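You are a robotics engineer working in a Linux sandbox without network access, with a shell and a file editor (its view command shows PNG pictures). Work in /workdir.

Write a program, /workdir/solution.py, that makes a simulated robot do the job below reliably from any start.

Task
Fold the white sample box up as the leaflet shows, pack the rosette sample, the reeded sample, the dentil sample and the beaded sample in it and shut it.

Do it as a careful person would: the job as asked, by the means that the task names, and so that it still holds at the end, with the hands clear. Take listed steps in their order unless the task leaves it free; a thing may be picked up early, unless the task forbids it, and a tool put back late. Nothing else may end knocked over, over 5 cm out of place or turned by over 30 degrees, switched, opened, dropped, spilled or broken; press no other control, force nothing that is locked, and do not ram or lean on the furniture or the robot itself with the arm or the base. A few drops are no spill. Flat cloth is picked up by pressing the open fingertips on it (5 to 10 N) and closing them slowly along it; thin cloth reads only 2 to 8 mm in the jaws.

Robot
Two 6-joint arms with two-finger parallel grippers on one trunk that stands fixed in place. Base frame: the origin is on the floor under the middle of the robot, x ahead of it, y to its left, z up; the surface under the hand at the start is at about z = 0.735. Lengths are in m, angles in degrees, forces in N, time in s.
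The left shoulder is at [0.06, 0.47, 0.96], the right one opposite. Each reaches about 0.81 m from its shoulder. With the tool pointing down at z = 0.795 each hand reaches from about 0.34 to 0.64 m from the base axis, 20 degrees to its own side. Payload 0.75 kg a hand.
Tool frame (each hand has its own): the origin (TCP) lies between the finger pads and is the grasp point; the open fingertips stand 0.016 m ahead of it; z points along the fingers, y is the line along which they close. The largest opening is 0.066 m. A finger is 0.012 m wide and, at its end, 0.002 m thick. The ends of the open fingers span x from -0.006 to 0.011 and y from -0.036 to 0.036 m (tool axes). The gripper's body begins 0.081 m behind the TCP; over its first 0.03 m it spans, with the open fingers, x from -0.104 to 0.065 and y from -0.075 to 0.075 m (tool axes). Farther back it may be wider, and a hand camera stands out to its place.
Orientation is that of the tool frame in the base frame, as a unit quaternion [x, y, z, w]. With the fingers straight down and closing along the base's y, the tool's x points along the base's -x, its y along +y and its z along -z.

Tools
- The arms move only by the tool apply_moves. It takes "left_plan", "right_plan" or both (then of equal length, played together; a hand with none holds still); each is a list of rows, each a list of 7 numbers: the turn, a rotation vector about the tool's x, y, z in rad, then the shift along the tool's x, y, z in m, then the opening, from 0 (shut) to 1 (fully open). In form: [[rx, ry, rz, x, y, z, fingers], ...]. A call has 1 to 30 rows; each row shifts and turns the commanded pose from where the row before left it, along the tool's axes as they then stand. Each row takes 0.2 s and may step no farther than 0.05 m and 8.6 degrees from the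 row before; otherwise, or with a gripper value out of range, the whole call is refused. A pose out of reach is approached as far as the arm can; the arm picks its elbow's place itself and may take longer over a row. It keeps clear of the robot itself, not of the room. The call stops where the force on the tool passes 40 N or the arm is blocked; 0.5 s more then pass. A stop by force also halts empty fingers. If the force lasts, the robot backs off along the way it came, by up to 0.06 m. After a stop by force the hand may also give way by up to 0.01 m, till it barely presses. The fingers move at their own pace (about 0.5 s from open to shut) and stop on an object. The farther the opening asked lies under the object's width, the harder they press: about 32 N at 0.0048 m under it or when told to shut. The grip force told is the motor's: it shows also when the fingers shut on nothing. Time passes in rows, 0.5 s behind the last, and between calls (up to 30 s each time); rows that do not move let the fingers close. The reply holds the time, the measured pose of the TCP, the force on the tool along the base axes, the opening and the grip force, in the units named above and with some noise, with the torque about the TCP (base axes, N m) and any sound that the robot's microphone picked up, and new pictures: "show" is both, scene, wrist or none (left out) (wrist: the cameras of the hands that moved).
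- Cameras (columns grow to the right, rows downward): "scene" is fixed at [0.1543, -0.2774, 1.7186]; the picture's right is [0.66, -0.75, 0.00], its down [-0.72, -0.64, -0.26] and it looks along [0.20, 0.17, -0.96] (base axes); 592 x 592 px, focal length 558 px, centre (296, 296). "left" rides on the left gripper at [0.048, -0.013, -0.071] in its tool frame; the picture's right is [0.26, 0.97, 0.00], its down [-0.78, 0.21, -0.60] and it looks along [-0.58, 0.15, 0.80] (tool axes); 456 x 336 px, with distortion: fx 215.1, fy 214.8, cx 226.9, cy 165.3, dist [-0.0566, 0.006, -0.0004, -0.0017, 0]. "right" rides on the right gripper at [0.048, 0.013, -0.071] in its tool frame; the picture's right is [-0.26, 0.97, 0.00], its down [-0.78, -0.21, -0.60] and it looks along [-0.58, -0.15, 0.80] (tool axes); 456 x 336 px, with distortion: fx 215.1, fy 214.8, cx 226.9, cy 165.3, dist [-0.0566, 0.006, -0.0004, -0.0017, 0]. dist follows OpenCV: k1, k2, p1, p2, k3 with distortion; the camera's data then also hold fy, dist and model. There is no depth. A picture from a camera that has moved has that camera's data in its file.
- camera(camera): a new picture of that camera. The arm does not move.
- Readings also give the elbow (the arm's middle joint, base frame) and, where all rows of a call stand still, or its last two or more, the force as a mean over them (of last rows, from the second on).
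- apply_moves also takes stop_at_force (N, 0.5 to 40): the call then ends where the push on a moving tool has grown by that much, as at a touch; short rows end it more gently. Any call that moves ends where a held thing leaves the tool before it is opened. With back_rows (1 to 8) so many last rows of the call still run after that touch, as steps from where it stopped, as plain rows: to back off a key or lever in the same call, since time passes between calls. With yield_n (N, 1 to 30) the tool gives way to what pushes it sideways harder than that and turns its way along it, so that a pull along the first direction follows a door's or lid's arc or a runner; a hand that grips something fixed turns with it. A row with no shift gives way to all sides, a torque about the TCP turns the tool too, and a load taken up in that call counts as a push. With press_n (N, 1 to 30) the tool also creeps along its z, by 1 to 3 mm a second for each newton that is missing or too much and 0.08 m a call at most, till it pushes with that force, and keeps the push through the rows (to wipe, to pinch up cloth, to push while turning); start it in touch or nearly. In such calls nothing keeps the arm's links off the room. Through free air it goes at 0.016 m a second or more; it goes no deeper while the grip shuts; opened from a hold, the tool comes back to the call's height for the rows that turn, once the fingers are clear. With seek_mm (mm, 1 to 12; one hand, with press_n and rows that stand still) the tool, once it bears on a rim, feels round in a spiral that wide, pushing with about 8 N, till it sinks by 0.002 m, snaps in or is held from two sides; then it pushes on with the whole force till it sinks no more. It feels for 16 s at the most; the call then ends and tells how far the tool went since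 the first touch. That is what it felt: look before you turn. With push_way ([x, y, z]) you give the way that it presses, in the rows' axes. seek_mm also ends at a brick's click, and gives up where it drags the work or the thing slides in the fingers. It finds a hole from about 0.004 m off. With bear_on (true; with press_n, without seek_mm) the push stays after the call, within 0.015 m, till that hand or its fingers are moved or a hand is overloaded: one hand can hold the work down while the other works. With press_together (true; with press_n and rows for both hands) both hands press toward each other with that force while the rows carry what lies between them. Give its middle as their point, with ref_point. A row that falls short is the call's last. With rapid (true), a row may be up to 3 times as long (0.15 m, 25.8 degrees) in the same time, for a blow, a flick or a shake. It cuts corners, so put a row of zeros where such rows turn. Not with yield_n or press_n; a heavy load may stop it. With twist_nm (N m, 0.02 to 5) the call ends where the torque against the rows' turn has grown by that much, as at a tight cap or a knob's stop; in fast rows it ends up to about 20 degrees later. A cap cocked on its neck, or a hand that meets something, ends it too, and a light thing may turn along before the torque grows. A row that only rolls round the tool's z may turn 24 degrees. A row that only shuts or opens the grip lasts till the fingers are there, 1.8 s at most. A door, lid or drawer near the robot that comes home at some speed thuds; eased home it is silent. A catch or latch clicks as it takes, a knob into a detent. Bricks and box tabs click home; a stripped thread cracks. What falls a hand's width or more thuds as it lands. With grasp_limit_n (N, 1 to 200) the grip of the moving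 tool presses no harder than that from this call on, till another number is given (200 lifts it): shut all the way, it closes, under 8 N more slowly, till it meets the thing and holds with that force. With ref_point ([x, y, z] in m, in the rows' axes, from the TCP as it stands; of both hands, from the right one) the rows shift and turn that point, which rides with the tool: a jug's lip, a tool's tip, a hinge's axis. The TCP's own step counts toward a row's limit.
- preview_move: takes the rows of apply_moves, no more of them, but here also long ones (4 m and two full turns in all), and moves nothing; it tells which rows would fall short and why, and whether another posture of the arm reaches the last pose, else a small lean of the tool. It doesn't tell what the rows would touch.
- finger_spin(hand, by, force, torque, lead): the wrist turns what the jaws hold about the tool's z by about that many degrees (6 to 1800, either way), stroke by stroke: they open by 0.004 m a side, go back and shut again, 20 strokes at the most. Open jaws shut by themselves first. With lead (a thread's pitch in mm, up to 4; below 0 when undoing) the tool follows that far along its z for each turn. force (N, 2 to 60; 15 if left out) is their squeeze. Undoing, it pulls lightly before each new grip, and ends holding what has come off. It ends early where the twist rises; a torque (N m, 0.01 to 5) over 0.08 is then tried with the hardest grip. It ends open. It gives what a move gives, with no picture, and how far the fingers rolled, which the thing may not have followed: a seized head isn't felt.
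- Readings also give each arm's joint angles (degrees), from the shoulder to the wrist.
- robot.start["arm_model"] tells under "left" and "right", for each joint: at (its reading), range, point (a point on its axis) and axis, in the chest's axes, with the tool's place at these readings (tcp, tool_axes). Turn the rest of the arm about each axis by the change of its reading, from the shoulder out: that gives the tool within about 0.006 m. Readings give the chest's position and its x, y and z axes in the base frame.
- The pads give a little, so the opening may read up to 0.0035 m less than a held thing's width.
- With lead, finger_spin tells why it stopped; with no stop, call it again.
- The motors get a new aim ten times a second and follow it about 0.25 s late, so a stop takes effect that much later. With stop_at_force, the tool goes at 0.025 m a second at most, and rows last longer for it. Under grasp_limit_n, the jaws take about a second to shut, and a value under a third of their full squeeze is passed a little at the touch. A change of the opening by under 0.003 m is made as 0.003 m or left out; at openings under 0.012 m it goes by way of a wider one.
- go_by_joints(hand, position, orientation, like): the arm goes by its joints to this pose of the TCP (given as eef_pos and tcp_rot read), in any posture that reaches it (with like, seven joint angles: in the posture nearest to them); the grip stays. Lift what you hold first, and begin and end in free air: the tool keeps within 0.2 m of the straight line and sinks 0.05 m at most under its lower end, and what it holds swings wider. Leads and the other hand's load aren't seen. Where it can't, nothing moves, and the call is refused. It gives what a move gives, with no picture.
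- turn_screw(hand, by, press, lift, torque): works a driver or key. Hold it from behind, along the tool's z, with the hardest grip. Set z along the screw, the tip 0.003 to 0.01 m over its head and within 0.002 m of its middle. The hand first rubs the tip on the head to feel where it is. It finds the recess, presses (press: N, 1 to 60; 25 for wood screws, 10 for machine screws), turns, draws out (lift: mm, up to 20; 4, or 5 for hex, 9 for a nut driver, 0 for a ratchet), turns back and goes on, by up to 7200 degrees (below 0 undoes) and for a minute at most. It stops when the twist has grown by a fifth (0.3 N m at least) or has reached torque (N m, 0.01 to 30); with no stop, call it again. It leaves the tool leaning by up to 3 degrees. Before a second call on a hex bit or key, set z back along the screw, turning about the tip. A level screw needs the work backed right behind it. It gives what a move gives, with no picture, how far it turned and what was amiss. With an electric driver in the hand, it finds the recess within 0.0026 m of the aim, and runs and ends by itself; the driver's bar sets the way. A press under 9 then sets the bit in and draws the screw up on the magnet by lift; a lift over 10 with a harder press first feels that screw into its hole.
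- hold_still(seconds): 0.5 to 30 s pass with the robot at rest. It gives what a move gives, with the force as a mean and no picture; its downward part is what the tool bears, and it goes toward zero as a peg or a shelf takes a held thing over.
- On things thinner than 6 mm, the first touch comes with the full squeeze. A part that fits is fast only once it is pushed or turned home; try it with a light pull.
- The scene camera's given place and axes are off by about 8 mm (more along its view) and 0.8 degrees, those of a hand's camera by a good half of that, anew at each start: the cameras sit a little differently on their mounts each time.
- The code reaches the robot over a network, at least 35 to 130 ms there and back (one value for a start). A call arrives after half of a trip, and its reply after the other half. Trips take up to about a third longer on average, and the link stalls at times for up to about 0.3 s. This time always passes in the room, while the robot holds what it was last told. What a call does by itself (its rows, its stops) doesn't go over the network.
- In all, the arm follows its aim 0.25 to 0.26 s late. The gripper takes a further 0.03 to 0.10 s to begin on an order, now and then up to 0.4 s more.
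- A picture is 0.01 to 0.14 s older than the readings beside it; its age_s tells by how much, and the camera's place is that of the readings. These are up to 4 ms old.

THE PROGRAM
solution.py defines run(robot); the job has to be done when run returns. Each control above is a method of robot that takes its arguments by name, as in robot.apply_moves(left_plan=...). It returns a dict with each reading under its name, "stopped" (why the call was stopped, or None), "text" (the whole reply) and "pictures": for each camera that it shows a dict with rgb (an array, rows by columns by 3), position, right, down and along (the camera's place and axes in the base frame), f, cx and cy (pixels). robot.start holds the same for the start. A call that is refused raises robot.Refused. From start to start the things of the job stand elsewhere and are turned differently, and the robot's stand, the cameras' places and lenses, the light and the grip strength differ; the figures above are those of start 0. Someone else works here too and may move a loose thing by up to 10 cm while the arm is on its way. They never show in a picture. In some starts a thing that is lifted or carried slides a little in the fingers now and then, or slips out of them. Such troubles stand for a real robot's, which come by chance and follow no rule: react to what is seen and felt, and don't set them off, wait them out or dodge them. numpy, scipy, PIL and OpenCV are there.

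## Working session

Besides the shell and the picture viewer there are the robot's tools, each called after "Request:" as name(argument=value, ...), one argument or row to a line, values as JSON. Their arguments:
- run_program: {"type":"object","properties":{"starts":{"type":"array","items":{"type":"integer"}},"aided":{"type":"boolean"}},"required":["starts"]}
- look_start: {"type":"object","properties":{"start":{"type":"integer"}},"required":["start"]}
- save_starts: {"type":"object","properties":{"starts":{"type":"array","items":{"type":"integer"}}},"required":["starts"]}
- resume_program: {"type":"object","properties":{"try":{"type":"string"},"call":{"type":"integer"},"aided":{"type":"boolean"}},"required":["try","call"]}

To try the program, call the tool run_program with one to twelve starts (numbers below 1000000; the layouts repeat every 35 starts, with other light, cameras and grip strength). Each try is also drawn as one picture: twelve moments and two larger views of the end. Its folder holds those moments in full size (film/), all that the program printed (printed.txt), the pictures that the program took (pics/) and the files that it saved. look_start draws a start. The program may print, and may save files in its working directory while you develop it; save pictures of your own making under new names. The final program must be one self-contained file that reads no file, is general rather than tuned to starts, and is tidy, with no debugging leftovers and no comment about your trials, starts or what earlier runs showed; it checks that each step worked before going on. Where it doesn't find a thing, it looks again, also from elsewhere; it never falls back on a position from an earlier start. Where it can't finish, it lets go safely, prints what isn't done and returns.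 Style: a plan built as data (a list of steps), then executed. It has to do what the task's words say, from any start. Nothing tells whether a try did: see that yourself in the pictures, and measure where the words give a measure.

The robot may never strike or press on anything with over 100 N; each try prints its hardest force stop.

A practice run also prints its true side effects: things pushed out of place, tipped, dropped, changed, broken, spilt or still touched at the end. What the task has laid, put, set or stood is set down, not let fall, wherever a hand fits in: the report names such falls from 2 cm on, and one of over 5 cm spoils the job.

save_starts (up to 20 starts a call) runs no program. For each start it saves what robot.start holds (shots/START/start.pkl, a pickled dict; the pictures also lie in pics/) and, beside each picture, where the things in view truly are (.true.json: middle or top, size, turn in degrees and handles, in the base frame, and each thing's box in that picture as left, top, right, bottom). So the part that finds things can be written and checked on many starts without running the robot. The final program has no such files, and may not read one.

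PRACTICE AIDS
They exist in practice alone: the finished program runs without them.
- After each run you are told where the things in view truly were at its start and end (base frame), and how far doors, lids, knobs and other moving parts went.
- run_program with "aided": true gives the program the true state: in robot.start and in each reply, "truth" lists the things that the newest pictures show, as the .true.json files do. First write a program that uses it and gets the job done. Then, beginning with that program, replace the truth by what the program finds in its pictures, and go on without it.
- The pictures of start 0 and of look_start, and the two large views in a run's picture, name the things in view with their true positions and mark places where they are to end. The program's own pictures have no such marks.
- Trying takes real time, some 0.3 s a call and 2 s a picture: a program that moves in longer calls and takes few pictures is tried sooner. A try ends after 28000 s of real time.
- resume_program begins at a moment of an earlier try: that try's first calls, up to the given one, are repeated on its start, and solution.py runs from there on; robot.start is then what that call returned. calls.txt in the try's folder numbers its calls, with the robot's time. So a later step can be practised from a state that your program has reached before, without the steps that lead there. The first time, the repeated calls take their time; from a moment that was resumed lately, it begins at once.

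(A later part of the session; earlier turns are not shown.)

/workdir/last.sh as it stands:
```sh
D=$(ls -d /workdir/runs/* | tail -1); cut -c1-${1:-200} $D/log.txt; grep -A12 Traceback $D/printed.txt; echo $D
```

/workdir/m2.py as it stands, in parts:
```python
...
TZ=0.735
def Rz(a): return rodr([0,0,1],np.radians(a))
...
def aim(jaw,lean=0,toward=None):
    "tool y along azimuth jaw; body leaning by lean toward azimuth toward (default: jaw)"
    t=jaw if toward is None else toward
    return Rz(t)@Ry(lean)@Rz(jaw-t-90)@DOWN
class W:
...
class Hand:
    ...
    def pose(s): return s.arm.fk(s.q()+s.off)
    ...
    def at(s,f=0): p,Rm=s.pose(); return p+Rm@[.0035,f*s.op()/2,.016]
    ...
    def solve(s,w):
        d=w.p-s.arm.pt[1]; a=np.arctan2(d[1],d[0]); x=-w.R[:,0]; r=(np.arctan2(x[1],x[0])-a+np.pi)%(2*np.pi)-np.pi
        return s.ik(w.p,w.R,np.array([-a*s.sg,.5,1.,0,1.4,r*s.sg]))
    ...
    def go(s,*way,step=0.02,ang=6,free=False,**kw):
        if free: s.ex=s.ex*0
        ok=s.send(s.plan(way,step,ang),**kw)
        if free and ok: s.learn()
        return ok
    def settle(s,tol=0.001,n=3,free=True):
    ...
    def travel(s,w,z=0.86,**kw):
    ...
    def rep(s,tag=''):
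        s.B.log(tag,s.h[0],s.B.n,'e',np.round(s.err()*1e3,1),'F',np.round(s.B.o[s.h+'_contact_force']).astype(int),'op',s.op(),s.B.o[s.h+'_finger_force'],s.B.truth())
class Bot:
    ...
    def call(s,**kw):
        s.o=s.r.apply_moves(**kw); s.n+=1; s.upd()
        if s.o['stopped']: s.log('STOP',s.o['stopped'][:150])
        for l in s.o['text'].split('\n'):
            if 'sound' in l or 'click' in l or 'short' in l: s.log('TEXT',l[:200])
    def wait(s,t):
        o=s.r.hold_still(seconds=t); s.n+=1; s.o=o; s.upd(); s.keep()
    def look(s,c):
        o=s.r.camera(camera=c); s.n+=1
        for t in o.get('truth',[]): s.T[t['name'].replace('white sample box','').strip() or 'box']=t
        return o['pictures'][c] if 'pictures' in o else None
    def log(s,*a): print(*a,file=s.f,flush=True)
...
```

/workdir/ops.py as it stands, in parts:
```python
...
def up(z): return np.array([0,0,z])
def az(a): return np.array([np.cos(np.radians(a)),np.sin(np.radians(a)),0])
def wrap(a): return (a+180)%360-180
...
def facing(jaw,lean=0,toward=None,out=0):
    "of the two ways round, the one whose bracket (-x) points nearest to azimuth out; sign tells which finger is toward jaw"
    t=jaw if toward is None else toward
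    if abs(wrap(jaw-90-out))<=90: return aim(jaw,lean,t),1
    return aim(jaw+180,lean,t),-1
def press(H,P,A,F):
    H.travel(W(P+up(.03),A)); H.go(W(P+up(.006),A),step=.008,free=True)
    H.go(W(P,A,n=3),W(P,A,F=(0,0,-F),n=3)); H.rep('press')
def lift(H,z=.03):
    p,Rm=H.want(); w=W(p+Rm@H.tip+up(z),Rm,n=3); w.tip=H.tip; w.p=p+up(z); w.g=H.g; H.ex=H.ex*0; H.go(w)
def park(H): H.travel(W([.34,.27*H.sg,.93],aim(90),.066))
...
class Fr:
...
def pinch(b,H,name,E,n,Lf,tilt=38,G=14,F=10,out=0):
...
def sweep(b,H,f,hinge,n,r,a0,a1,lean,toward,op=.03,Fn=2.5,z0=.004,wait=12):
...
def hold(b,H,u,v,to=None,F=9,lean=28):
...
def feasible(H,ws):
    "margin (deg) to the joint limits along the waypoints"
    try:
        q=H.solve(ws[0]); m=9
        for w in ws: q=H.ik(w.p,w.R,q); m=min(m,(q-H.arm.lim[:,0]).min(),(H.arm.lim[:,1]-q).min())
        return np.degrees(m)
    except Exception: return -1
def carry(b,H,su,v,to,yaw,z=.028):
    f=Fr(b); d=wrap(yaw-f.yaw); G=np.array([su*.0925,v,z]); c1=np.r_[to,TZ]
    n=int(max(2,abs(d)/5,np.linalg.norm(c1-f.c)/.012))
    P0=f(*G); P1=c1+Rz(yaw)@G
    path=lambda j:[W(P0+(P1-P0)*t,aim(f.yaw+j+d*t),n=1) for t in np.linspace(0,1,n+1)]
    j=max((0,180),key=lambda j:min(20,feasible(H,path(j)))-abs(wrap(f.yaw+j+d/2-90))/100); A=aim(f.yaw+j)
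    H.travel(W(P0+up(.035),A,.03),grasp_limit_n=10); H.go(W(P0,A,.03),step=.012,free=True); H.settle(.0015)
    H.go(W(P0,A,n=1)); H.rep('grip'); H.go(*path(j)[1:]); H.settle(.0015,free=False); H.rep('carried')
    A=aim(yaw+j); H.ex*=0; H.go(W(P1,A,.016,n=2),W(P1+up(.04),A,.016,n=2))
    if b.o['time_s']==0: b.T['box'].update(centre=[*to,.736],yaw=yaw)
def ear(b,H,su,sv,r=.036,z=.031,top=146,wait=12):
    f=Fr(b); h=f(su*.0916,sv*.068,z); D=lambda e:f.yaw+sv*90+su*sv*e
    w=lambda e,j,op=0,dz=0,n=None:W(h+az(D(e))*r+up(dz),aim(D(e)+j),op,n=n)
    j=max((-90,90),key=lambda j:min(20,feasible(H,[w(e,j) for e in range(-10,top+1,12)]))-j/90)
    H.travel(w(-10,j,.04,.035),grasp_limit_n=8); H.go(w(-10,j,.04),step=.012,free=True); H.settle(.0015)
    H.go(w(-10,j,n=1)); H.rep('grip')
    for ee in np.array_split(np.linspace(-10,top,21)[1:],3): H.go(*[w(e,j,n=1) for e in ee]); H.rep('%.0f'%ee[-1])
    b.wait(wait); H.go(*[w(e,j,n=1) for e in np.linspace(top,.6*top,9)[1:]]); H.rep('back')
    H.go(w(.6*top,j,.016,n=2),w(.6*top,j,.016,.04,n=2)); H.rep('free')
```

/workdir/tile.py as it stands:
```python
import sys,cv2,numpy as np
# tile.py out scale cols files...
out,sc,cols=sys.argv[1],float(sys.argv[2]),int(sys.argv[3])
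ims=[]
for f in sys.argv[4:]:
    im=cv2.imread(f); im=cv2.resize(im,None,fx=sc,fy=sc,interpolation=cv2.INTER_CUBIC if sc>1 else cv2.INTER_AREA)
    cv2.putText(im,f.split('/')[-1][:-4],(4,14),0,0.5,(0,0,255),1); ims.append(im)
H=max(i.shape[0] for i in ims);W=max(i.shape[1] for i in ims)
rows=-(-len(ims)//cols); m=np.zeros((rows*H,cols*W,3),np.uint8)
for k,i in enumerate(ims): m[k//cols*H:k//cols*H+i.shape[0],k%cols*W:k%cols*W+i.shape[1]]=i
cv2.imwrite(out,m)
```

```bash
cd /workdir; sh last.sh | cut -c1-170
```

```text
restored /workdir/runs/019_start12/state.pkl
grip r 9 e [2.3 0.7 0.6] F [7 8 0] op 0.0025 10.2 | 0.308 -0.036 y-87 rs=89 rfe=-18 rbe=-18 ls=84 lfe=-7 lbe=-7
carried r 13 e [ 1.6 -1.   0.4] F [-13 -16   3] op 0.0025 8.5 | 0.353 -0.012 y0 rs=90 rfe=-18 rbe=-18 ls=72 lfe=-7 lbe=-7
press l 17 e [-1.6 -4.5  0.3] F [-13   9  24] op 0.0 1.9 | 0.353 -0.012 y0 rs=88 rfe=-18 rbe=-18 ls=72 lfe=-7 lbe=-7
grip r 22 e [-0.   2.3  0.2] F [10  8 -1] op 0.0025 7.4 | 0.353 -0.013 y0 rs=89 rfe=-11 rbe=-18 ls=72 lfe=-7 lbe=-7
45 r 23 e [ 1.7  0.9 -0.5] F [15 11 -1] op 0.0025 7.8 | 0.353 -0.013 y0 rs=91 rfe=45 rbe=-18 ls=72 lfe=-7 lbe=-7
99 r 24 e [ 3.3 -1.5 -0.2] F [-11 -17   4] op 0.0025 8.3 | 0.353 -0.013 y0 rs=91 rfe=100 rbe=-18 ls=72 lfe=-7 lbe=-7
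146 r 25 e [ 3.2 -3.7 -0.3] F [-14 -20   5] op 0.0025 7.8 | 0.353 -0.013 y0 rs=90 rfe=148 rbe=-18 ls=72 lfe=-7 lbe=-7
back r 27 e [ 2.3 -0.  -1.3] F [14 13  0] op 0.0025 8.1 | 0.354 -0.013 y0 rs=91 rfe=90 rbe=-18 ls=72 lfe=-7 lbe=-7
free r 28 e [-0.7  0.4 -5.5] F [ 0  0 -7] op 0.016 0.0 | 0.354 -0.013 y0 rs=88 rfe=89 rbe=-18 ls=72 lfe=-7 lbe=-7
grip r 33 e [0.6 1.9 1.4] F [-2 -1 -1] op 0.0025 7.4 | 0.354 -0.013 y0 rs=88 rfe=89 rbe=-18 ls=88 lfe=-10 lbe=-7
45 r 34 e [-1.2  0.6  0.1] F [ -8 -10   6] op 0.0025 7.9 | 0.354 -0.013 y0 rs=88 rfe=89 rbe=-18 ls=92 lfe=44 lbe=-7
99 r 35 e [-2.  -2.2 -1.2] F [-11 -19   9] op 0.0025 8.0 | 0.354 -0.013 y0 rs=88 rfe=89 rbe=-18 ls=92 lfe=99 lbe=-7
146 r 36 e [ 1.8 -5.1 -3.7] F [ -9 -20   9] op 0.0027 8.2 | 0.354 -0.013 y0 rs=88 rfe=89 rbe=-18 ls=93 lfe=144 lbe=-7
back r 38 e [ 0.8 -0.2 -3.8] F [ 6 11  0] op 0.0027 8.1 | 0.354 -0.013 y0 rs=88 rfe=89 rbe=-18 ls=92 lfe=90 lbe=-7
free r 39 e [ 0.7 -0.8 -7.2] F [ 0  1 -8] op 0.0165 0.1 | 0.354 -0.013 y0 rs=88 rfe=89 rbe=-18 ls=84 lfe=87 lbe=-7
press r 44 e [1.9 0.3 0.6] F [-2 -6 23] op 0.0 0.0 | 0.354 -0.009 y1 rs=88 rfe=89 rbe=-18 ls=84 lfe=87 lbe=-7
grip l 47 e [ 0.8  0.8 -3.2] F [-3  3  3] op 0.0285 0.2 | 0.354 -0.009 y1 rs=88 rfe=89 rbe=-18 ls=84 lfe=87 lbe=-7
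45 l 48 e [-0.7  2.  -7.5] F [ 17 -16  -1] op 0.0025 7.5 | 0.354 -0.009 y1 rs=90 rfe=89 rbe=44 ls=84 lfe=87 lbe=-7
99 l 49 e [-0.4 -0.5 -3.1] F [-14  18   2] op 0.0025 7.8 | 0.354 -0.009 y1 t1 rs=88 rfe=89 rbe=99 ls=84 lfe=87 lbe=-7
146 l 50 e [-0.9 -0.6 -3.5] F [-17  16   1] op 0.003 8.6 | 0.353 -0.008 y1 t1 rs=87 rfe=89 fw=-2 iw=2 rbe=143 ls=84 lfe=87 lbe=-7
back l 52 e [-0.9  0.9 -7. ] F [ 14 -18  -6] op 0.0025 7.5 | 0.353 -0.008 y1 rs=89 rfe=89 rbe=88 ls=84 lfe=87 lbe=-7
free l 53 e [ 0.6  2.  -6.6] F [-1  0 -8] op 0.016 0.1 | 0.353 -0.008 y1 rs=88 rfe=89 rbe=86 ls=84 lfe=87 lbe=-7
grip l 56 e [ 1.2 -0.5 -1.1] F [0 0 5] op 0.0315 0.0 | 0.353 -0.008 y1 rs=88 rfe=89 rbe=86 ls=84 lfe=87 lbe=-7
45 l 57 e [ 0.8 -0.1 -0.4] F [-7 10  3] op 0.0022 12.2 | 0.353 -0.008 y1 rs=88 rfe=89 rbe=86 ls=90 lfe=87 lbe=43
99 l 58 e [ 1.2 -0.3 -0.6] F [-8 15  4] op 0.0022 12.8 | 0.353 -0.008 y1 rs=88 rfe=89 rbe=86 ls=91 lfe=87 lbe=99
146 l 59 e [ 1.7  0.4 -1.1] F [-4  9  5] op 0.0022 12.3 | 0.353 -0.008 y1 rs=88 rfe=89 rbe=86 ls=91 lfe=87 lbe=146
back l 61 e [ 1.7 -0.2 -1.3] F [  7 -15  -4] op 0.0022 12.3 | 0.353 -0.008 y1 rs=88 rfe=89 rbe=86 ls=91 lfe=87 lbe=88
free l 62 e [ 1.7 -0.1 -2.8] F [ 0 -2 -7] op 0.0155 0.0 | 0.353 -0.008 y1 rs=88 rfe=89 rbe=86 ls=84 lfe=87 lbe=87
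/workdir/runs/020_start12
```

```bash
cd /workdir
cat >> ops.py <<'E'
def d2(a): return np.array([np.cos(np.radians(a)),np.sin(np.radians(a))])
def chain(a0,curl,r):
    "outer-face points (s,z): on the front wall, on the inner wall; inner wall's direction"
    p0=180-a0; c1=min(90,max(0,curl-18)*.5*(1+max(0,curl-120)/540)); p2=p0-curl
    H0=np.array([0,.0015]); H2=H0+.0472*d2(p0)+.0065*d2(p0-c1)
    return H2+r*d2(p2)+.0015*d2(p2+90),p2
def roll(b,H,u=.0,r=.030,lam=45):
    f=Fr(b); toward=f.yaw-90; s=facing(toward,lam)[1]; A=lambda l:facing(toward,l)[0]
    X=lambda p:f(u,-.0715+p[0],p[1])
    def w(a0,curl,F=0):
        U,p2=chain(a0,curl,r); l=lam; op=0
        if p2>72+lam: U=chain(a0,curl,.045)[0]-(.045-r)*d2(72+lam)
        U=U+.002*d2(l+180)*np.clip(p2/90,0,1); U[1]=max(U[1],.004)
        if p2<70:
            n=d2(270-a0); Lw=np.array([0,.0015])+.024*d2(180-a0)+.0015*n
            l=min(lam,np.degrees(np.arctan2(*(U-Lw)[::-1]))); l=max(0,l)
            op=min((U-Lw)@n/(d2(l)@n),(70-p2)*.001)
        x=W(X(U),A(l),op,-s,F=-F*(f.R@np.r_[0,d2(p2+90)]),n=1); x.l=l; x.op=op; return x
    E=chain(0,18,.045)[0]; S=X([E[0]-.012,.004])
    H.travel(W(S+up(.03),A(lam)),grasp_limit_n=30); H.go(W(S+up(.003),A(lam)),step=.008,free=True); H.settle(.0015); H.rep('start')
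    K=np.array([(0,18),(12,30),(30,50),(55,80),(70,98),(90,105),(90,135),(90,160),(90,178)])
    H.go(W(X([E[0]+.005,.004]),A(lam),n=4)); H.rep('under')
    for i,(k0,k1) in enumerate(zip(K,K[1:])):
        ws=[w(*(k0+(k1-k0)*t),F=2) for t in np.arange(1,13)/12]; H.go(*ws); H.rep('%s l%.0f op%.3f'%(k1,ws[-1].l,ws[-1].op))
    x=w(90,180); x.g=0; x.n=3; H.go(x); H.rep('squeeze'); b.wait(4); H.rep('held')
    P=X([.00325,.022]); H.go(W(P,A(0),.03,n=3),W(P+up(.05),A(0),.03,n=3)); H.rep('free')
E
cat > solution.py <<'E'
import sys; sys.path.insert(0,'/workdir')
from ops import *
def run(robot):
    b=Bot(robot,12); L,Rr=b.L,b.R
    park(L)
    pinch(b,Rr,'inner',(0,-.170),-90,.045,tilt=42); park(Rr)
    f=Fr(b); press(L,f(-.04,0,.003),facing(90,28,out=180)[0],12)
    roll(b,Rr,.02); park(Rr); lift(L); park(L); b.look('scene')
E
python3 mock.py 12 .353 -.008 1 2>&1 | tail; cat /tmp/mock/log.txt | grep '\[.* l[0-9]' | cut -c1-40; tail -3 runs/020_start12/calls.txt
```

```text
call 31 {'hands': 8} ['run:8', 'roll:121']
call 32 {'hands': 8} ['run:8', 'roll:121']
mock ok
[12 30] l45 op0.000 r 25 e [ 5.8  5.5 18
[30 50] l45 op0.000 r 26 e [ 3.1  5.5 17
[55 80] l45 op0.025 r 27 e [-2.4  0.9 -2
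[70 98] l45 op0.039 r 28 e [-2.  -1.2 -4
[ 90 105] l31 op0.041 r 29 e [-3.4 -3.7 
[ 90 135] l12 op0.030 r 30 e [-0.8 -6.8 
[ 90 160] l0 op0.019 r 31 e [  1.1 -12.2
[ 90 178] l0 op0.011 r 32 e [ 6.  -6.3 1
164 366.8 s apply_moves
165 369.2 s apply_moves
166 369.3 s camera
```

```bash
cd /workdir; sed -i 's/f(-.04,0,.003)/f(-.045,0.005,.003)/; s/roll(b,Rr,.02)/roll(b,Rr,.025)/' solution.py; python3 mock.py 12 .353 -.008 1 2>&1 | tail
```

```text
call 18 {'slab': 12} ['run:7', 'press:20']
mock ok
```

Request:
resume_program(
  try="020_start12",
  call=165,
  aided=true,
)

```text
start 12: the program ran to its end; ended at 460 s after 39 calls; force stops 0; side effects: sample tray was pushed out of place; picture: runs/021_start12/film.png
truly, at the start (base frame, m): white sample box middle [0.343, 0.053, 0.736], turned -99.0 degrees; rosette sample middle [0.308, -0.267, 0.748], turned -66.0 degrees; white sample box inside top [0.344, 0.053, 0.738], turned -99.0 degrees; reeded sample middle [0.344, -0.349, 0.748], turned -62.0 degrees; dentil sample middle [0.384, -0.233, 0.748], turned -71.0 degrees; beaded sample middle [0.421, -0.315, 0.748], turned -63.0 degrees; white sample box right side middle [0.325, -0.061, 0.736], turned to 0.0 degrees (shut 90.0, open 0.0); white sample box right front ear middle [0.228, -0.045, 0.736], turned to -0.0 degrees (shut 90.0, open 0.0); white sample box front wall middle [0.249, 0.068, 0.736], turned to -0.0 degrees (shut 90.0, open 0.0); white sample box wall top middle [0.222, 0.072, 0.736], turned to -0.0 degrees (shut 90.0, open 0.0); white sample box inner wall middle [0.196, 0.076, 0.736], turned to 0.0 degrees (shut 90.0, open 0.0); white sample box right back ear middle [0.418, -0.076, 0.736], turned to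 0.0 degrees (shut 90.0, open 0.0); sample tray middle [0.364, -0.291, 0.741], turned -66.0 degrees; white sample box back wall middle [0.437, 0.038, 0.736], turned to -0.0 degrees (shut 90.0, open 0.0); white sample box left side middle [0.361, 0.167, 0.736], turned to 0.0 degrees (shut 90.0, open 0.0); white sample box left front ear middle [0.265, 0.182, 0.736], turned to -0.0 degrees (shut 90.0, open 0.0)
truly, at the end (base frame, m): white sample box middle [0.348, 0.002, 0.736], turned 1.0 degrees; rosette sample middle [0.346, -0.421, 0.748], turned -66.0 degrees; white sample box inside top [0.348, 0.004, 0.738], turned 1.0 degrees; reeded sample middle [0.382, -0.503, 0.748], turned -62.0 degrees; dentil sample middle [0.422, -0.387, 0.748], turned -71.0 degrees; white sample box lid flap middle [0.344, 0.273, 0.737], turned to 0.0 degrees (shut 90.0, open 0.0); white sample box lid middle [0.346, 0.188, 0.737], turned to -0.0 degrees (shut 90.0, open 0.0); white sample box wall top middle [0.349, -0.098, 0.776], turned to 51.3 degrees (shut 90.0, open 0.0); white sample box inner wall middle [0.349, -0.078, 0.792], turned to 44.4 degrees (shut 90.0, open 0.0); white sample box left lid wing middle [0.241, 0.189, 0.737], turned to 0.3 degrees (shut 90.0, open 0.0); white sample box right lid wing middle [0.45, 0.192, 0.737], turned to 0.2 degrees (shut 90.0, open 0.0); white sample box front wall middle [0.349, -0.084, 0.755], turned to 50.7 degrees (shut 90.0, open 0.0); white sample box back wall middle [0.347, 0.098, 0.737], turned to 0.0 degrees (shut 90.0, open 0.0); sample tray middle [0.402, -0.445, 0.741], turned -66.0 degrees; white sample box left front ear middle [0.284, -0.068, 0.763], turned to 86.5 degrees (shut 90.0, open 0.0); white sample box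 left back ear middle [0.28, 0.071, 0.762], turned to 87.0 degrees (shut 90.0, open 0.0)
truly, parts that move: white sample box right side turns from 90 (shut) to 0 (open) degrees: 0 at the start, 0 to 91.3 on the way, 88.3 at the end; white sample box right front ear turns from 90 (shut) to 0 (open) degrees: -0 at the start, -18 to 149.2 on the way, 88.9 at the end; white sample box front wall turns from 90 (shut) to 0 (open) degrees: -0 at the start, -1.7 to 91.5 on the way, 50.7 at the end; white sample box wall top turns from 90 (shut) to 0 (open) degrees: -0 at the start, -1.9 to 93.1 on the way, 51.3 at the end; white sample box inner wall turns from 90 (shut) to 0 (open) degrees: 0 at the start, 0 to 78.8 on the way, 44.4 at the end; white sample box right back ear turns from 90 (shut) to 0 (open) degrees: 0 at the start, -17.9 to 144.2 on the way, 85.5 at the end; white sample box back wall turns from 90 (shut) to 0 (open) degrees: -0 at the start, -1 to 0.1 on the way, 0 at the end; white sample box left side turns from 90 (shut) to 0 (open) degrees: 0 at the start, 0 to 93.4 on the way, 84.4 at the end
```

```bash
cd /workdir; sh last.sh | sed 's/rs=88 //; s/rfe=89 //; s/rbe=86 //; s/ls=84 //; s/lfe=87 //; s/lbe=87//' | cut -c1-170
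```

```text
restored /workdir/runs/020_start12/state.pkl
over r 6 e [-0.8  0.3 -1.3] F [-1 -1 -9] op 0.0587 0.1 | 0.351 -0.012 y0 lfe=86 
on r 7 e [-0.3  3.9  0.7] F [-8 -7 14] op 0.0585 0.1 | 0.351 -0.012 y0 lfe=86 
 z [3.7079 0.9452]
closed r 8 e [0.8 1.9 0.9] F [2 0 6] op 0.0498 4.2 | 0.350 -0.010 y1 lfe=86 
 z [3.9746 1.9831]
squeeze r 10 e [0.2 1.3 0.4] F [ 0 -1 15] op 0.0488 11.7 | 0.350 -0.010 y1 lfe=86 
 z [3.4722 1.7031]
-6 r 11 e [0.2 1.9 0.5] F [-4 -5 18] op 0.0485 13.8 | 0.350 -0.010 y1 wt=3 iw=7 lfe=86 
-16 r 12 e [-0.   1.5  0.5] F [-6 -7 20] op 0.0483 12.6 | 0.350 -0.010 y1 wt=8 iw=12 lfe=86 
-27 r 13 e [0.4 2.3 1.1] F [-6 -8 20] op 0.0478 13.8 | 0.350 -0.010 y1 wt=11 iw=21 lfe=86 
-42 r 14 e [0.5 2.9 0.8] F [ -7 -10  22] op 0.0465 12.5 | 0.350 -0.010 y1 wt=8 iw=41 lfe=86 
free r 16 e [-1.9 -1.  -6.3] F [11 16 -7] op 0.0525 0.0 | 0.350 -0.004 y1 iw=14 lfe=86 
press l 21 e [-0.6 -2.4  1.1] F [-5  8 26] op 0.0 0.1 | 0.351 -0.005 y1 iw=14 lfe=86 
start r 23 e [0.7 0.8 0.7] F [-7 -4  7] op 0.0 18.3 | 0.351 -0.005 y1 iw=14 lfe=86 
under r 24 e [ 2.5 -6.3 -1.8] F [-10 -15   9] op 0.0 18.2 | 0.351 -0.004 y1 wt=-2 iw=10 lfe=86 
[12 30] l45 op0.000 r 25 e [ 4.9 -3.3  2.2] F [-1 -8 -6] op 0.0 18.2 | 0.352 -0.004 y2 wt=10 iw=37 lfe=86 
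[30 50] l45 op0.000 r 26 e [ 2.5 -0.5 -0.4] F [-1 -5 -7] op 0.0 18.1 | 0.352 -0.004 y2 fw=27 wt=13 iw=43 lfe=86 
[55 80] l45 op0.025 r 27 e [-0.8  0.2 -3.9] F [-7 -9  7] op 0.025 0.1 | 0.352 -0.004 y2 fw=80 wt=5 iw=27 lfe=88 
[70 98] l45 op0.039 r 28 e [ 1.  -2.  -0.8] F [-11 -14  12] op 0.0382 0.5 | 0.352 -0.004 y2 rfe=112 fw=92 wt=34 iw=37 lfe=102 
[ 90 105] l31 op0.041 r 29 e [ 4.8 -2.9  3.1] F [ -9 -12  12] op 0.0415 1.0 | 0.352 -0.004 y2 rfe=108 fw=91 wt=53 iw=45 lfe=100 
[ 90 135] l12 op0.030 r 30 e [ 2.6 -2.1 -0.3] F [-7 -9  7] op 0.0315 1.3 | 0.352 -0.004 y2 fw=88 wt=82 iw=54 ls=88 lfe=90 
[ 90 160] l0 op0.019 r 31 e [ 2.1 -0.7 -0.2] F [3 8 8] op 0.0198 2.5 | 0.352 -0.004 y2 rs=90 rfe=90 fw=89 wt=93 iw=67 ls=90 lfe=90 
[ 90 178] l0 op0.011 r 32 e [1.8 3.6 3.5] F [12 20  0] op 0.0177 15.3 | 0.352 -0.004 y2 rs=90 rfe=90 fw=89 wt=89 iw=73 ls=89 lfe=90 
squeeze r 33 e [2.  3.  3.7] F [13 16  0] op 0.017 22.6 | 0.352 -0.004 y2 rs=90 rfe=90 fw=89 wt=87 iw=77 ls=89 lfe=90 
held r 34 e [2.1 3.1 4.1] F [10 11 -2] op 0.0165 23.2 | 0.352 -0.005 y1 rs=90 rfe=90 fw=89 wt=85 iw=79 ls=89 lfe=90 
free r 35 e [-1.5 -1.2 -5.7] F [ 0  0 -8] op 0.03 0.0 | 0.352 -0.005 y1 fw=56 wt=55 iw=46 ls=85 
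/workdir/runs/021_start12
```

```bash
cd /workdir; cat > solution.py <<'E'
import sys; sys.path.insert(0,'/workdir')
from ops import *
def run(robot):
    b=Bot(robot,12); L,Rr=b.L,b.R; H=Rr
    f=Fr(b); A=facing(f.yaw-90,0)[0]; s=facing(f.yaw-90,0)[1]
    b.log(H.at(s)-f(.025,-.0715),H.at(-s)-f(.025,-.0715))
    X=lambda a,z:f(.025,-.0715+a,z)
    H.go(W(X(-.0015,.022),A,.026,s,n=2),grasp_limit_n=200); H.rep('open')
    H.go(W(X(-.0015,.009),A,.026,s,n=5,F=(0,0,-3))); H.rep('down'); b.log(H.at(s)-f(.025,-.0715),H.at(-s)-f(.025,-.0715))
    H.go(W(X(-.0015,.009),A,.018,s,n=2),W(X(-.0015,.009),A,.0095,s,n=4,g=0)); H.rep('squeeze'); b.wait(3); H.rep('held'); b.log(H.at(s)-f(.025,-.0715),H.at(-s)-f(.025,-.0715))
    b.look('right')
    P=X(.00325,.01); H.go(W(P,A,.03,n=3),W(P+up(.06),A,.03,n=3)); H.rep('free')
E
sed -n 194,199p runs/021_start12/calls.txt
```

```text
194 432.4 s apply_moves
195 435.4 s apply_moves
196 438.4 s apply_moves
197 441.5 s apply_moves
198 443.2 s apply_moves
199 447.8 s hold_still
```

Request:
resume_program(
  try="021_start12",
  call=196,
  aided=true,
)

```text
start 12: the program ran to its end; ended at 450 s after 6 calls; force stops 0; side effects: sample tray was pushed out of place; sample box is still touched; picture: runs/022_start12/film.png
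truly, at the start (base frame, m): white sample box middle [0.343, 0.053, 0.736], turned -99.0 degrees; rosette sample middle [0.308, -0.267, 0.748], turned -66.0 degrees; white sample box inside top [0.344, 0.053, 0.738], turned -99.0 degrees; reeded sample middle [0.344, -0.349, 0.748], turned -62.0 degrees; dentil sample middle [0.384, -0.233, 0.748], turned -71.0 degrees; beaded sample middle [0.421, -0.315, 0.748], turned -63.0 degrees; white sample box right side middle [0.325, -0.061, 0.736], turned to 0.0 degrees (shut 90.0, open 0.0); white sample box right front ear middle [0.228, -0.045, 0.736], turned to -0.0 degrees (shut 90.0, open 0.0); white sample box front wall middle [0.249, 0.068, 0.736], turned to -0.0 degrees (shut 90.0, open 0.0); white sample box wall top middle [0.222, 0.072, 0.736], turned to -0.0 degrees (shut 90.0, open 0.0); white sample box inner wall middle [0.196, 0.076, 0.736], turned to 0.0 degrees (shut 90.0, open 0.0); white sample box right back ear middle [0.418, -0.076, 0.736], turned to 0.0 degrees (shut 90.0, open 0.0); sample tray middle [0.364, -0.291, 0.741], turned -66.0 degrees; white sample box back wall middle [0.437, 0.038, 0.736], turned to -0.0 degrees (shut 90.0, open 0.0); white sample box left side middle [0.361, 0.167, 0.736], turned to 0.0 degrees (shut 90.0, open 0.0); white sample box left front ear middle [0.265, 0.182, 0.736], turned to -0.0 degrees (shut 90.0, open 0.0)
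truly, at the end (base frame, m): white sample box middle [0.353, -0.004, 0.736], turned 2.0 degrees; white sample box inside top [0.353, -0.002, 0.738], turned 2.0 degrees; reeded sample middle [0.382, -0.503, 0.748], turned -62.0 degrees; dentil sample middle [0.422, -0.387, 0.748], turned -71.0 degrees; beaded sample middle [0.459, -0.47, 0.748], turned -63.0 degrees; white sample box wall top middle [0.355, -0.072, 0.784], turned to 75.1 degrees (shut 90.0, open 0.0); white sample box left side middle [0.261, -0.007, 0.76], turned to 88.9 degrees (shut 90.0, open 0.0); white sample box inner wall middle [0.355, -0.069, 0.762], turned to 103.8 degrees (shut 90.0, open 0.0); white sample box front wall middle [0.355, -0.076, 0.76], turned to 89.6 degrees (shut 90.0, open 0.0); white sample box left back ear middle [0.285, 0.063, 0.76], turned to 87.0 degrees (shut 90.0, open 0.0); white sample box back wall middle [0.35, 0.091, 0.736], turned to 0.1 degrees (shut 90.0, open 0.0); white sample box right side middle [0.444, -0.001, 0.76], turned to 89.8 degrees (shut 90.0, open 0.0); white sample box right back ear middle [0.416, 0.068, 0.76], turned to 85.6 degrees (shut 90.0, open 0.0); white sample box lid middle [0.347, 0.181, 0.737], turned to -0.1 degrees (shut 90.0, open 0.0); white sample box left lid wing middle [0.242, 0.181, 0.737], turned to 0.3 degrees (shut 90.0, open 0.0); white sample box right lid wing middle [0.451, 0.187, 0.737], turned to 0.2 degrees (shut 90.0, open 0.0)
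truly, parts that move: white sample box right side turns from 90 (shut) to 0 (open) degrees: 0 at the start, 0 to 90 on the way, 89.8 at the end; white sample box right front ear turns from 90 (shut) to 0 (open) degrees: -0 at the start, -0 to 112.2 on the way, 89.6 at the end; white sample box front wall turns from 90 (shut) to 0 (open) degrees: -0 at the start, -0.7 to 91.5 on the way, 89.6 at the end; white sample box wall top turns from 90 (shut) to 0 (open) degrees: -0 at the start, -1.9 to 96.2 on the way, 75.1 at the end; white sample box inner wall turns from 90 (shut) to 0 (open) degrees: 0 at the start, 0 to 109.4 on the way, 103.8 at the end; white sample box right back ear turns from 90 (shut) to 0 (open) degrees: 0 at the start, 0 to 85.9 on the way, 85.6 at the end; white sample box back wall turns from 90 (shut) to 0 (open) degrees: -0 at the start, -0 to 0.1 on the way, 0.1 at the end; white sample box left side turns from 90 (shut) to 0 (open) degrees: 0 at the start, 0 to 89.9 on the way, 88.9 at the end
```

```bash
cd /workdir; sh last.sh | cut -c1-200
```

```text
restored /workdir/runs/021_start12/state.pkl
[-0.0006 -0.0039  0.0224] [-0.0009  0.0159  0.0223]
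open r 1 e [-0.5 -0.9 -0.8] F [-11 -15   6] op 0.026 3.1 | 0.352 -0.004 y2 rs=90 rfe=90 fw=90 wt=92 iw=58 rbe=86 ls=90 lfe=91 lbe=87
down r 2 e [-1.1 -1.2 -5.5] F [-7 -7  7] op 0.0265 7.7 | 0.353 -0.004 y2 rs=90 rfe=90 fw=89 wt=96 iw=62 rbe=86 ls=90 lfe=90 lbe=87
[-0.0011 -0.003   0.0035] [-0.0021  0.0235  0.0033]
squeeze r 3 e [-1.4 -1.1 -4.5] F [10 14 -9] op 0.0088 13.1 | 0.353 -0.004 y2 rs=90 rfe=90 fw=90 wt=71 iw=109 rbe=86 ls=89 lfe=90 lbe=87
held r 4 e [-1.4 -1.  -4. ] F [ 8 11 -8] op 0.0085 13.3 | 0.353 -0.004 y2 rs=90 rfe=90 fw=90 wt=71 iw=109 rbe=86 ls=89 lfe=90 lbe=87
[-0.0014 -0.002   0.005 ] [-0.0017  0.0065  0.0049]
free r 6 e [-1.  -3.3 -8.5] F [ 1  2 -7] op 0.03 0.2 | 0.353 -0.004 y2 rs=90 rfe=90 fw=90 wt=75 iw=104 rbe=86 ls=89 lfe=90 lbe=87
/workdir/runs/022_start12
```

```bash
cd /workdir; cat > solution.py <<'E'
import sys; sys.path.insert(0,'/workdir')
from ops import *
def run(robot):
    b=Bot(robot,12); L,Rr=b.L,b.R; H=Rr
    f=Fr(b); A=facing(f.yaw-90,0)[0]
    b.log(b.o['text'][:1500]); b.log(list(b.o))
    X=lambda a,z:f(.0,-.0715+a,z)
    H.go(W(X(-.01,.08),A,.066)); b.look('right')
    press(H,X(.005,.0515),aim(f.yaw+180),10); b.log(b.o['text'][:300]); b.log(H.at()-X(0,0))
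    H.go(W(X(.005,.0515),aim(f.yaw+180),F=(0,0,-20),n=4)); H.rep('20'); b.log(H.at()-X(0,0))
    lift(H); H.rep('free'); H.travel(W(X(-.01,.09),A,.066));  b.look('right')
E
python3 - <<'E'
s=open('/workdir/m2.py').read()
s=s.replace("if 'sound' in l or 'click' in l or 'short' in l:","if any(x in l for x in('sound','click','short','hear','micro')):")
open('/workdir/m2.py','w').write(s)
E
tail -2 runs/022_start12/calls.txt
```

```text
201 447.7 s camera
202 449.5 s apply_moves
```

Request:
resume_program(
  try="022_start12",
  call=202,
  aided=true,
)

```text
start 12: the program ran to its end; ended at 464 s after 9 calls; force stops 1, the hardest at 41 N; side effects: sample tray was pushed out of place; sample box is still touched; picture: runs/023_start12/film.png
truly, at the start (base frame, m): white sample box middle [0.343, 0.053, 0.736], turned -99.0 degrees; rosette sample middle [0.308, -0.267, 0.748], turned -66.0 degrees; white sample box inside top [0.344, 0.053, 0.738], turned -99.0 degrees; reeded sample middle [0.344, -0.349, 0.748], turned -62.0 degrees; dentil sample middle [0.384, -0.233, 0.748], turned -71.0 degrees; beaded sample middle [0.421, -0.315, 0.748], turned -63.0 degrees; white sample box right side middle [0.325, -0.061, 0.736], turned to 0.0 degrees (shut 90.0, open 0.0); white sample box right front ear middle [0.228, -0.045, 0.736], turned to -0.0 degrees (shut 90.0, open 0.0); white sample box front wall middle [0.249, 0.068, 0.736], turned to -0.0 degrees (shut 90.0, open 0.0); white sample box wall top middle [0.222, 0.072, 0.736], turned to -0.0 degrees (shut 90.0, open 0.0); white sample box inner wall middle [0.196, 0.076, 0.736], turned to 0.0 degrees (shut 90.0, open 0.0); white sample box right back ear middle [0.418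, -0.076, 0.736], turned to 0.0 degrees (shut 90.0, open 0.0); sample tray middle [0.364, -0.291, 0.741], turned -66.0 degrees; white sample box back wall middle [0.437, 0.038, 0.736], turned to -0.0 degrees (shut 90.0, open 0.0); white sample box left side middle [0.361, 0.167, 0.736], turned to 0.0 degrees (shut 90.0, open 0.0); white sample box left front ear middle [0.265, 0.182, 0.736], turned to -0.0 degrees (shut 90.0, open 0.0)
truly, at the end (base frame, m): white sample box middle [0.353, -0.005, 0.736], turned 2.0 degrees; rosette sample middle [0.346, -0.421, 0.748], turned -66.0 degrees; white sample box inside top [0.353, -0.003, 0.738], turned 2.0 degrees; reeded sample middle [0.382, -0.503, 0.748], turned -62.0 degrees; dentil sample middle [0.422, -0.387, 0.748], turned -71.0 degrees; beaded sample middle [0.459, -0.47, 0.748], turned -63.0 degrees; white sample box left side middle [0.261, -0.008, 0.76], turned to 89.3 degrees (shut 90.0, open 0.0); white sample box left back ear middle [0.285, 0.063, 0.76], turned to 87.0 degrees (shut 90.0, open 0.0); white sample box wall top middle [0.355, -0.073, 0.783], turned to 91.1 degrees (shut 90.0, open 0.0); white sample box front wall middle [0.355, -0.076, 0.76], turned to 89.4 degrees (shut 90.0, open 0.0); white sample box inner wall middle [0.355, -0.069, 0.76], turned to 88.1 degrees (shut 90.0, open 0.0); white sample box back wall middle [0.35, 0.091, 0.737], turned to 0.1 degrees (shut 90.0, open 0.0); white sample box right back ear middle [0.416, 0.068, 0.76], turned to 85.6 degrees (shut 90.0, open 0.0); white sample box right side middle [0.444, -0.002, 0.76], turned to 89.7 degrees (shut 90.0, open 0.0); white sample box lid middle [0.347, 0.181, 0.737], turned to -0.1 degrees (shut 90.0,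 open 0.0); white sample box left lid wing middle [0.242, 0.18, 0.737], turned to 0.3 degrees (shut 90.0, open 0.0)
truly, parts that move: white sample box right side turns from 90 (shut) to 0 (open) degrees: 0 at the start, 0 to 90 on the way, 89.7 at the end; white sample box right front ear turns from 90 (shut) to 0 (open) degrees: -0 at the start, -0 to -0 on the way, -0 at the end; white sample box front wall turns from 90 (shut) to 0 (open) degrees: -0 at the start, -0 to 90.3 on the way, 89.4 at the end; white sample box wall top turns from 90 (shut) to 0 (open) degrees: -0 at the start, -0 to 96.2 on the way, 91.1 at the end; white sample box inner wall turns from 90 (shut) to 0 (open) degrees: 0 at the start, 0 to 109.4 on the way, 88.1 at the end; white sample box right back ear turns from 90 (shut) to 0 (open) degrees: 0 at the start, 0 to 85.6 on the way, 85.6 at the end; white sample box back wall turns from 90 (shut) to 0 (open) degrees: -0 at the start, -0 to 0.1 on the way, 0.1 at the end; white sample box left side turns from 90 (shut) to 0 (open) degrees: 0 at the start, 0 to 89.9 on the way, 89.3 at the end
```

```bash
cd /workdir; sh last.sh | cut -c1-260; cat runs/022_start12/printed.txt | head; ls runs/023_start12/pics; python3 tile.py v/a.png 1.5 2 runs/023_start12/pics/2*_right.png
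```

```text
restored /workdir/runs/022_start12/state.pkl
time_s: 449.5
left_eef_pos: [0.3006, 0.0069, 0.7522]
left_tcp_rot: [0.97, -0.031, 0.011, 0.241]
left_contact_force: [-2.2, 4.1, 25.8]
left_ft_torque: [-0.09, 0.1, -0.03]
left_opening: 0.0
left_finger_force: 0.0
left_joint angles: [57.1, 40.1, 0.0, 97.7, 39.5, 22.8, -160.7]
left_elbow: [0.1899, 0.269, 1.151]
right_eef_pos: [0.3821, -0.0749, 0.8127]
right_tcp_rot: [0.004, 1.0, 0.008, -0.023]
right_contact_force: [2.2, 2.6, -7.5]
right_ft_torque: [0.28, -0.11, -0.03]
right_opening: 0.03
right_finger_force: 0.1
right_joint angles: [49.8, 41.6, 0.0, 74.6, 2.9, 64.8, 48.9]
right_elbow: [0.2171, -0.2839, 1.1449]
right joints allow a turn about the tool's z of: [120.0, -220.0]
chest position: [-0.0002, 0.0002, 0.96]
chest axes: [[1.0, 0.0, 0.0003], [0.0, 1.0, -0.0001], [-0.0003, 0.0001, 1.0]]
['stopped', 'text', 'time_s', 'left_eef_pos', 'left_tcp_rot', 'left_contact_force', 'left_ft_torque', 'left_opening', 'left_finger_force', 'left_joint angles', 'left_elbow', 'right_eef_pos', 'right_tc
TEXT heard: click, click
press r 5 e [-2.1  0.6 -1.2] F [ 2  4 21] op 0.0 17.8 | 0.353 -0.004 y2 rs=90 rfe=90 fw=90 wt=88 iw=91 rbe=86 ls=89 lfe=90 lbe=87
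time_s: 457.5
left_eef_pos: [0.3007, 0.0067, 0.7522]
left_tcp_rot: [0.97, -0.031, 0.011, 0.241]
left_contact_force: [-1.4, 3.1, 24.6]
left_ft_torque: [-0.03, 0.21, -0.13]
left_opening: 0.0
left_finger_force: 0.1
left_joint angles: [57.1, 40.1, 0.0, 97.7, 39.5, 22.8, -160.7]
left_elbow: [0.1899, 0.26
[-0.0023  0.0056  0.0503]
STOP stopped in row 4 (right hand): the force on the tool passed its limit at 41 N (the readings are from after the stop); the commanded pose is now the me
20 r 6 e [-0.  0. -0.] F [0 1 1] op 0.0005 0.6 | 0.353 -0.004 y2 rs=90 rfe=90 fw=89 wt=91 iw=88 rbe=86 ls=89 lfe=90 lbe=87
[-0.0023  0.0057  0.0507]
free r 7 e [0.  1.2 0.3] F [ 2  3 -8] op 0.0 0.1 | 0.353 -0.005 y2 rs=90 rfe=90 fw=89 wt=91 iw=88 rbe=86 ls=89 lfe=90 lbe=87
/workdir/runs/023_start12
251_right.json
251_right.png
259_right.json
259_right.png
```

```bash
cd /workdir
python3 - <<'E'
s=open('ops.py').read()
a=s.index('def carry('); e=s.index('def ear(')
s=s[:a]+'''def carry(b,H,su,v,*goals,z=.028):
    f=Fr(b); G=np.array([su*.0925,v,z]); K=[np.r_[f.c[:2],f.yaw]]
    for g in goals:
        g=np.array(g,float); g[2]=K[-1][2]+wrap(g[2]-K[-1][2]); d=g-K[-1]; n=int(max(2,abs(d[2])/5,np.linalg.norm(d[:2])/.012)); k=K[-1]
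        K+=[k+d*t for t in np.arange(1,n+1)/n]
    at=lambda k:np.r_[k[:2],TZ]+Rz(k[2])@G; P0,P1=at(K[0]),at(K[-1]); yaw=K[-1][2]
    path=lambda j:[W(at(k),aim(k[2]+j),n=1) for k in K]
    j=max((0,180),key=lambda j:min(20,feasible(H,path(j)))-abs(wrap((f.yaw+yaw)/2+j-90))/100); A=aim(f.yaw+j)
    H.travel(W(P0+up(.035),A,.03),grasp_limit_n=10); H.go(W(P0,A,.03),step=.012,free=True); H.settle(.0015)
    H.go(W(P0,A,n=1)); H.rep('grip'); H.go(*path(j)[1:]); H.settle(.0015,free=False); H.rep('carried')
    A=aim(yaw+j); H.ex*=0; H.go(W(P1,A,.016,n=2),W(P1+up(.04),A,.016,n=2))
    if b.o['time_s']==0: b.T['box'].update(centre=[*K[-1][:2],.736],yaw=yaw)
'''+s[e:]
s+='''
def lidpt(a,c,r,d=0):
    "point (v,z) at r along the lid and d off its inner face"
    return np.array([.0717,.0015])+.0467*d2(a)+r*d2(a+c)+d*d2(a+c+90)
def prelift(b,H,u=0,top=68,wait=10):
    f=Fr(b); to=f.yaw+90
    def w(t,op=0,back=0,n=1):
        lean=max(-42,-t*.7); P=lidpt(t*.6,t*.4,.1336)+(.024+back)*d2(90-lean); return W(f(u,*P),facing(to,lean)[0],op,n=n)
    H.travel(w(0,.035,.04,None),grasp_limit_n=10); H.go(w(0,.035,n=3),free=True); H.settle(.0015); H.go(w(0)); H.rep('grip')
    for tt in np.array_split(np.arange(3,top+1,2.5),2): H.go(*[w(t) for t in tt]); H.rep('%.0f'%tt[-1])
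    b.wait(wait); H.go(*[w(t) for t in np.arange(top,25,-5)]); H.rep('down')
    H.go(w(28,.02,n=2),w(28,.02,.04,n=3)); H.rep('free')
'''
open('ops.py','w').write(s)
E
cat > solution.py <<'E'
import sys; sys.path.insert(0,'/workdir')
from ops import *
def run(robot):
    b=Bot(robot,12); L,Rr=b.L,b.R
    lift(L); park(L)
    carry(b,Rr,1,-.03,(.315,.04,-45),(.305,.08,-90),(.275,.08,-90)); park(Rr)
    pinch(b,L,'wing',(-.1275,.185),180,.0405,tilt=42); park(L)
    hold(b,Rr,.02,.17)
    sweep(b,L,Fr(b),(-.087,.185),180,.031,16,152,44,90,op=.02)
    park(L); lift(Rr)
    carry(b,Rr,1,0,(.275,-.06,-90))
    pinch(b,Rr,'wing',(.1275,.185),0,.0405,tilt=42); park(Rr)
    hold(b,L,-.02,.17)
    sweep(b,Rr,Fr(b),(.087,.185),0,.031,16,152,44,-90,op=.02)
    park(Rr); lift(L); park(L)
    carry(b,Rr,1,-.02,(.31,-.06,-90),(.315,-.06,-45),(.35,-.06,0)); park(Rr)
    pinch(b,L,'flap',(0,.290),90,.038,tilt=42); park(L)
    hold(b,Rr,0,.17)
    sweep(b,L,Fr(b),(0,.252),90,.029,16,156,44,90,op=.02)
    park(L); lift(Rr); hold(b,Rr,0,.02,F=10)
    prelift(b,L); park(L); b.look('scene')
E
python3 mock.py 12 .353 -.005 2 2>&1 | tail; tail -2 runs/023_start12/calls.txt
```

```text
  File "/workdir/m2.py", line 70, in go
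    ok=s.send(s.plan(way,step,ang),**kw)
              ~~~~~~^^^^^^^^^^^^^^
  File "/workdir/m2.py", line 52, in plan
    rows+=s.step(s.ik(a+(b-a)*t-Rm@w.tip,Rm,s.qd),g0+(w.g-g0)*t if w.g else 0,F0+(w.F-F0)*t)
                 ~~~~^^^^^^^^^^^^^^^^^^^^^^^^^^^^
  File "/workdir/m2.py", line 35, in ik
    if e>1e-3 or (q<s.arm.lim[:,0]).any() or (q>s.arm.lim[:,1]).any(): raise Exception(f'unreachable {s.h} {p} {np.degrees(q)} {e}')
                                                                       ^^^^^^^^^^^^^^^^^^^^^^^^^^^^^^^^^^^^^^^^^^^^^^^^^^^^^^^^^^^^^
Exception: unreachable left [0.4635 0.1701 0.7641] [ 47.4607  72.0542  34.1394 -29.2482 105.0702  45.1434] 1.8942384605313833e-09
210 463.8 s apply_moves
211 463.9 s camera
```

```bash
cd /workdir; cat > search.py <<'E'
import sys,pickle,itertools
from ops import *
import m2
st=pickle.load(open('shots/12/start.pkl','rb'))
class B: pass
L=Hand(B,'left',st,12); Rr=Hand(B,'right',st,12); L.off=L.off*0; Rr.off=Rr.off*0
def marg(H,w):
    try: q=H.solve(w)
    except Exception: return -9
    return np.degrees(min((q-H.arm.lim[:,0]).min(),(H.arm.lim[:,1]-q).min()))
def F(x,y,a): return lambda u,v,z=0:np.array([x,y,TZ])+Rz(a)@[u,v,z]
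def flap(H,O,pose,hinge,n,Lf,hold,tilt=42):
    f=F(*pose); n=n+pose[2]; N=az(n); h=f(*hinge,.003); s=facing(n)[1]; m=[]
    m.append(marg(H,W(h,facing(n,-tilt)[0],Lf,-s))); m.append(marg(H,W(h+up(.03)-N*.015,facing(n,-tilt+10)[0],Lf,-s))); m.append(marg(H,W(h+up(.1),facing(n,0)[0],Lf,-s)))
    m.append(min(marg(H,W(h+N*d+up(z),facing(n,44)[0],.02,s)) for d,z in((Lf+.02,0),(-.03,.02))))
    P=f(*hold,.003); d=O.arm.pt[1]-P; t=np.degrees(np.arctan2(d[1],d[0]))
    m.append(marg(O,W(P,facing((t+n+180+(360 if abs(t-n-180)>180 else 0)*np.sign(t-n-180))/2,36)[0])))
    return np.round(m)
if __name__=='__main__':
  for name,H,O,hinge,n,Lf,hold in (('lwing',L,Rr,(-.087,.18),180,.04,(0.0,.15)),):
    res=[]
    for a in (-110,-100,-90,-80,-70,-60,-50,60,70,80,90,100,110):
      f=F(0,0,a); C=np.array([f(u,v) for u,v in((.094,-.074),(-.094,-.074),(.094,.07),(-.094,.07),(.13,.25),(-.13,.25),(.08,.29),(-.08,.29))])
      x=.195-C[:,0].min()
      if a>0: hinge=(.087,.18); n=0
      for y in np.arange(-.1,.25,.025):
        m=flap(H,O,(x,y,a),hinge,n,Lf,hold); res.append((m.min(),a,round(x,3),round(y,3),m))
    for r in sorted(res,key=lambda r:-r[0])[:14]: print(r)
E
python3 search.py
```

```text
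(np.float64(20.0), 60, np.float64(0.486), np.float64(-0.0), array([21., 28., 45., 26., 20.]))
(np.float64(20.0), 70, np.float64(0.495), np.float64(0.025), array([20., 28., 48., 32., 20.]))
(np.float64(19.0), 80, np.float64(0.494), np.float64(0.05), array([19., 27., 51., 37., 21.]))
(np.float64(19.0), 90, np.float64(0.485), np.float64(0.075), array([19., 27., 54., 40., 21.]))
(np.float64(18.0), 60, np.float64(0.486), np.float64(-0.025), array([18., 25., 43., 25., 24.]))
(np.float64(18.0), 90, np.float64(0.485), np.float64(0.1), array([22., 31., 57., 39., 18.]))
(np.float64(17.0), 60, np.float64(0.486), np.float64(0.025), array([24., 32., 48., 27., 17.]))
(np.float64(17.0), 70, np.float64(0.495), np.float64(-0.0), array([17., 24., 46., 31., 23.]))
(np.float64(17.0), 70, np.float64(0.495), np.float64(0.05), array([23., 31., 51., 32., 17.]))
(np.float64(17.0), 80, np.float64(0.494), np.float64(0.075), array([22., 31., 54., 37., 17.]))
(np.float64(16.0), 80, np.float64(0.494), np.float64(0.025), array([16., 24., 49., 36., 24.]))
(np.float64(16.0), 100, np.float64(0.494), np.float64(0.1), array([16., 25., 54., 35., 20.]))
(np.float64(16.0), 100, np.float64(0.494), np.float64(0.125), array([20., 29., 57., 33., 16.]))
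(np.float64(15.0), 90, np.float64(0.485), np.float64(0.05), array([15., 24., 51., 40., 24.]))
```

```bash
cd /workdir; sed -i 's/for a in (-110,-100,-90,-80,-70,-60,-50,60,70,80,90,100,110)/for a in (-130,-120,-110,-100,-90,-80,-70,-60,-50,-40,-30,-20,0,20,30,40,50)/; s/\[:14\]: print(r)/[:400]:\n        if r[1] not in seen: seen.add(r[1]); print(*r)/; s/    res=\[\]/    res=[]; seen=set()/' search.py; python3 search.py
```

```text
20.0 50 0.47 -0.025 [22. 29. 42. 20. 21.]
14.0 40 0.455 -0.0 [28. 35. 43. 14. 14.]
6.0 -90 0.269 0.1 [ 6. 14. 39. 30.  9.]
6.0 30 0.433 -0.0 [30. 37. 41.  6. 11.]
5.0 -120 0.306 0.175 [ 5. 12. 25.  5.  9.]
3.0 -110 0.297 0.15 [ 3. 11. 29. 15.  9.]
3.0 -100 0.284 0.125 [ 3. 12. 34. 23.  9.]
3.0 -80 0.284 0.075 [ 3. 13. 41. 33.  6.]
2.0 -70 0.297 0.05 [ 2. 12. 43. 35.  4.]
2.0 -60 0.306 0.025 [ 3. 13. 45. 38.  2.]
2.0 -50 0.312 -0.0 [ 6. 15. 48. 17.  2.]
-9.0 -130 0.312 -0.1 [-9. -9. -9. -9. 39.]
-9.0 -40 0.315 -0.1 [-9.  3. 41. -9. 17.]
-9.0 -30 0.313 -0.1 [ 3. 13. 45. -9. 16.]
-9.0 -20 0.309 -0.1 [12. 21. 45. -9. 16.]
-9.0 0 0.325 -0.1 [20. 28. 17. -9. 14.]
-9.0 20 0.403 -0.1 [22. 27. 28. -9. 14.]
```

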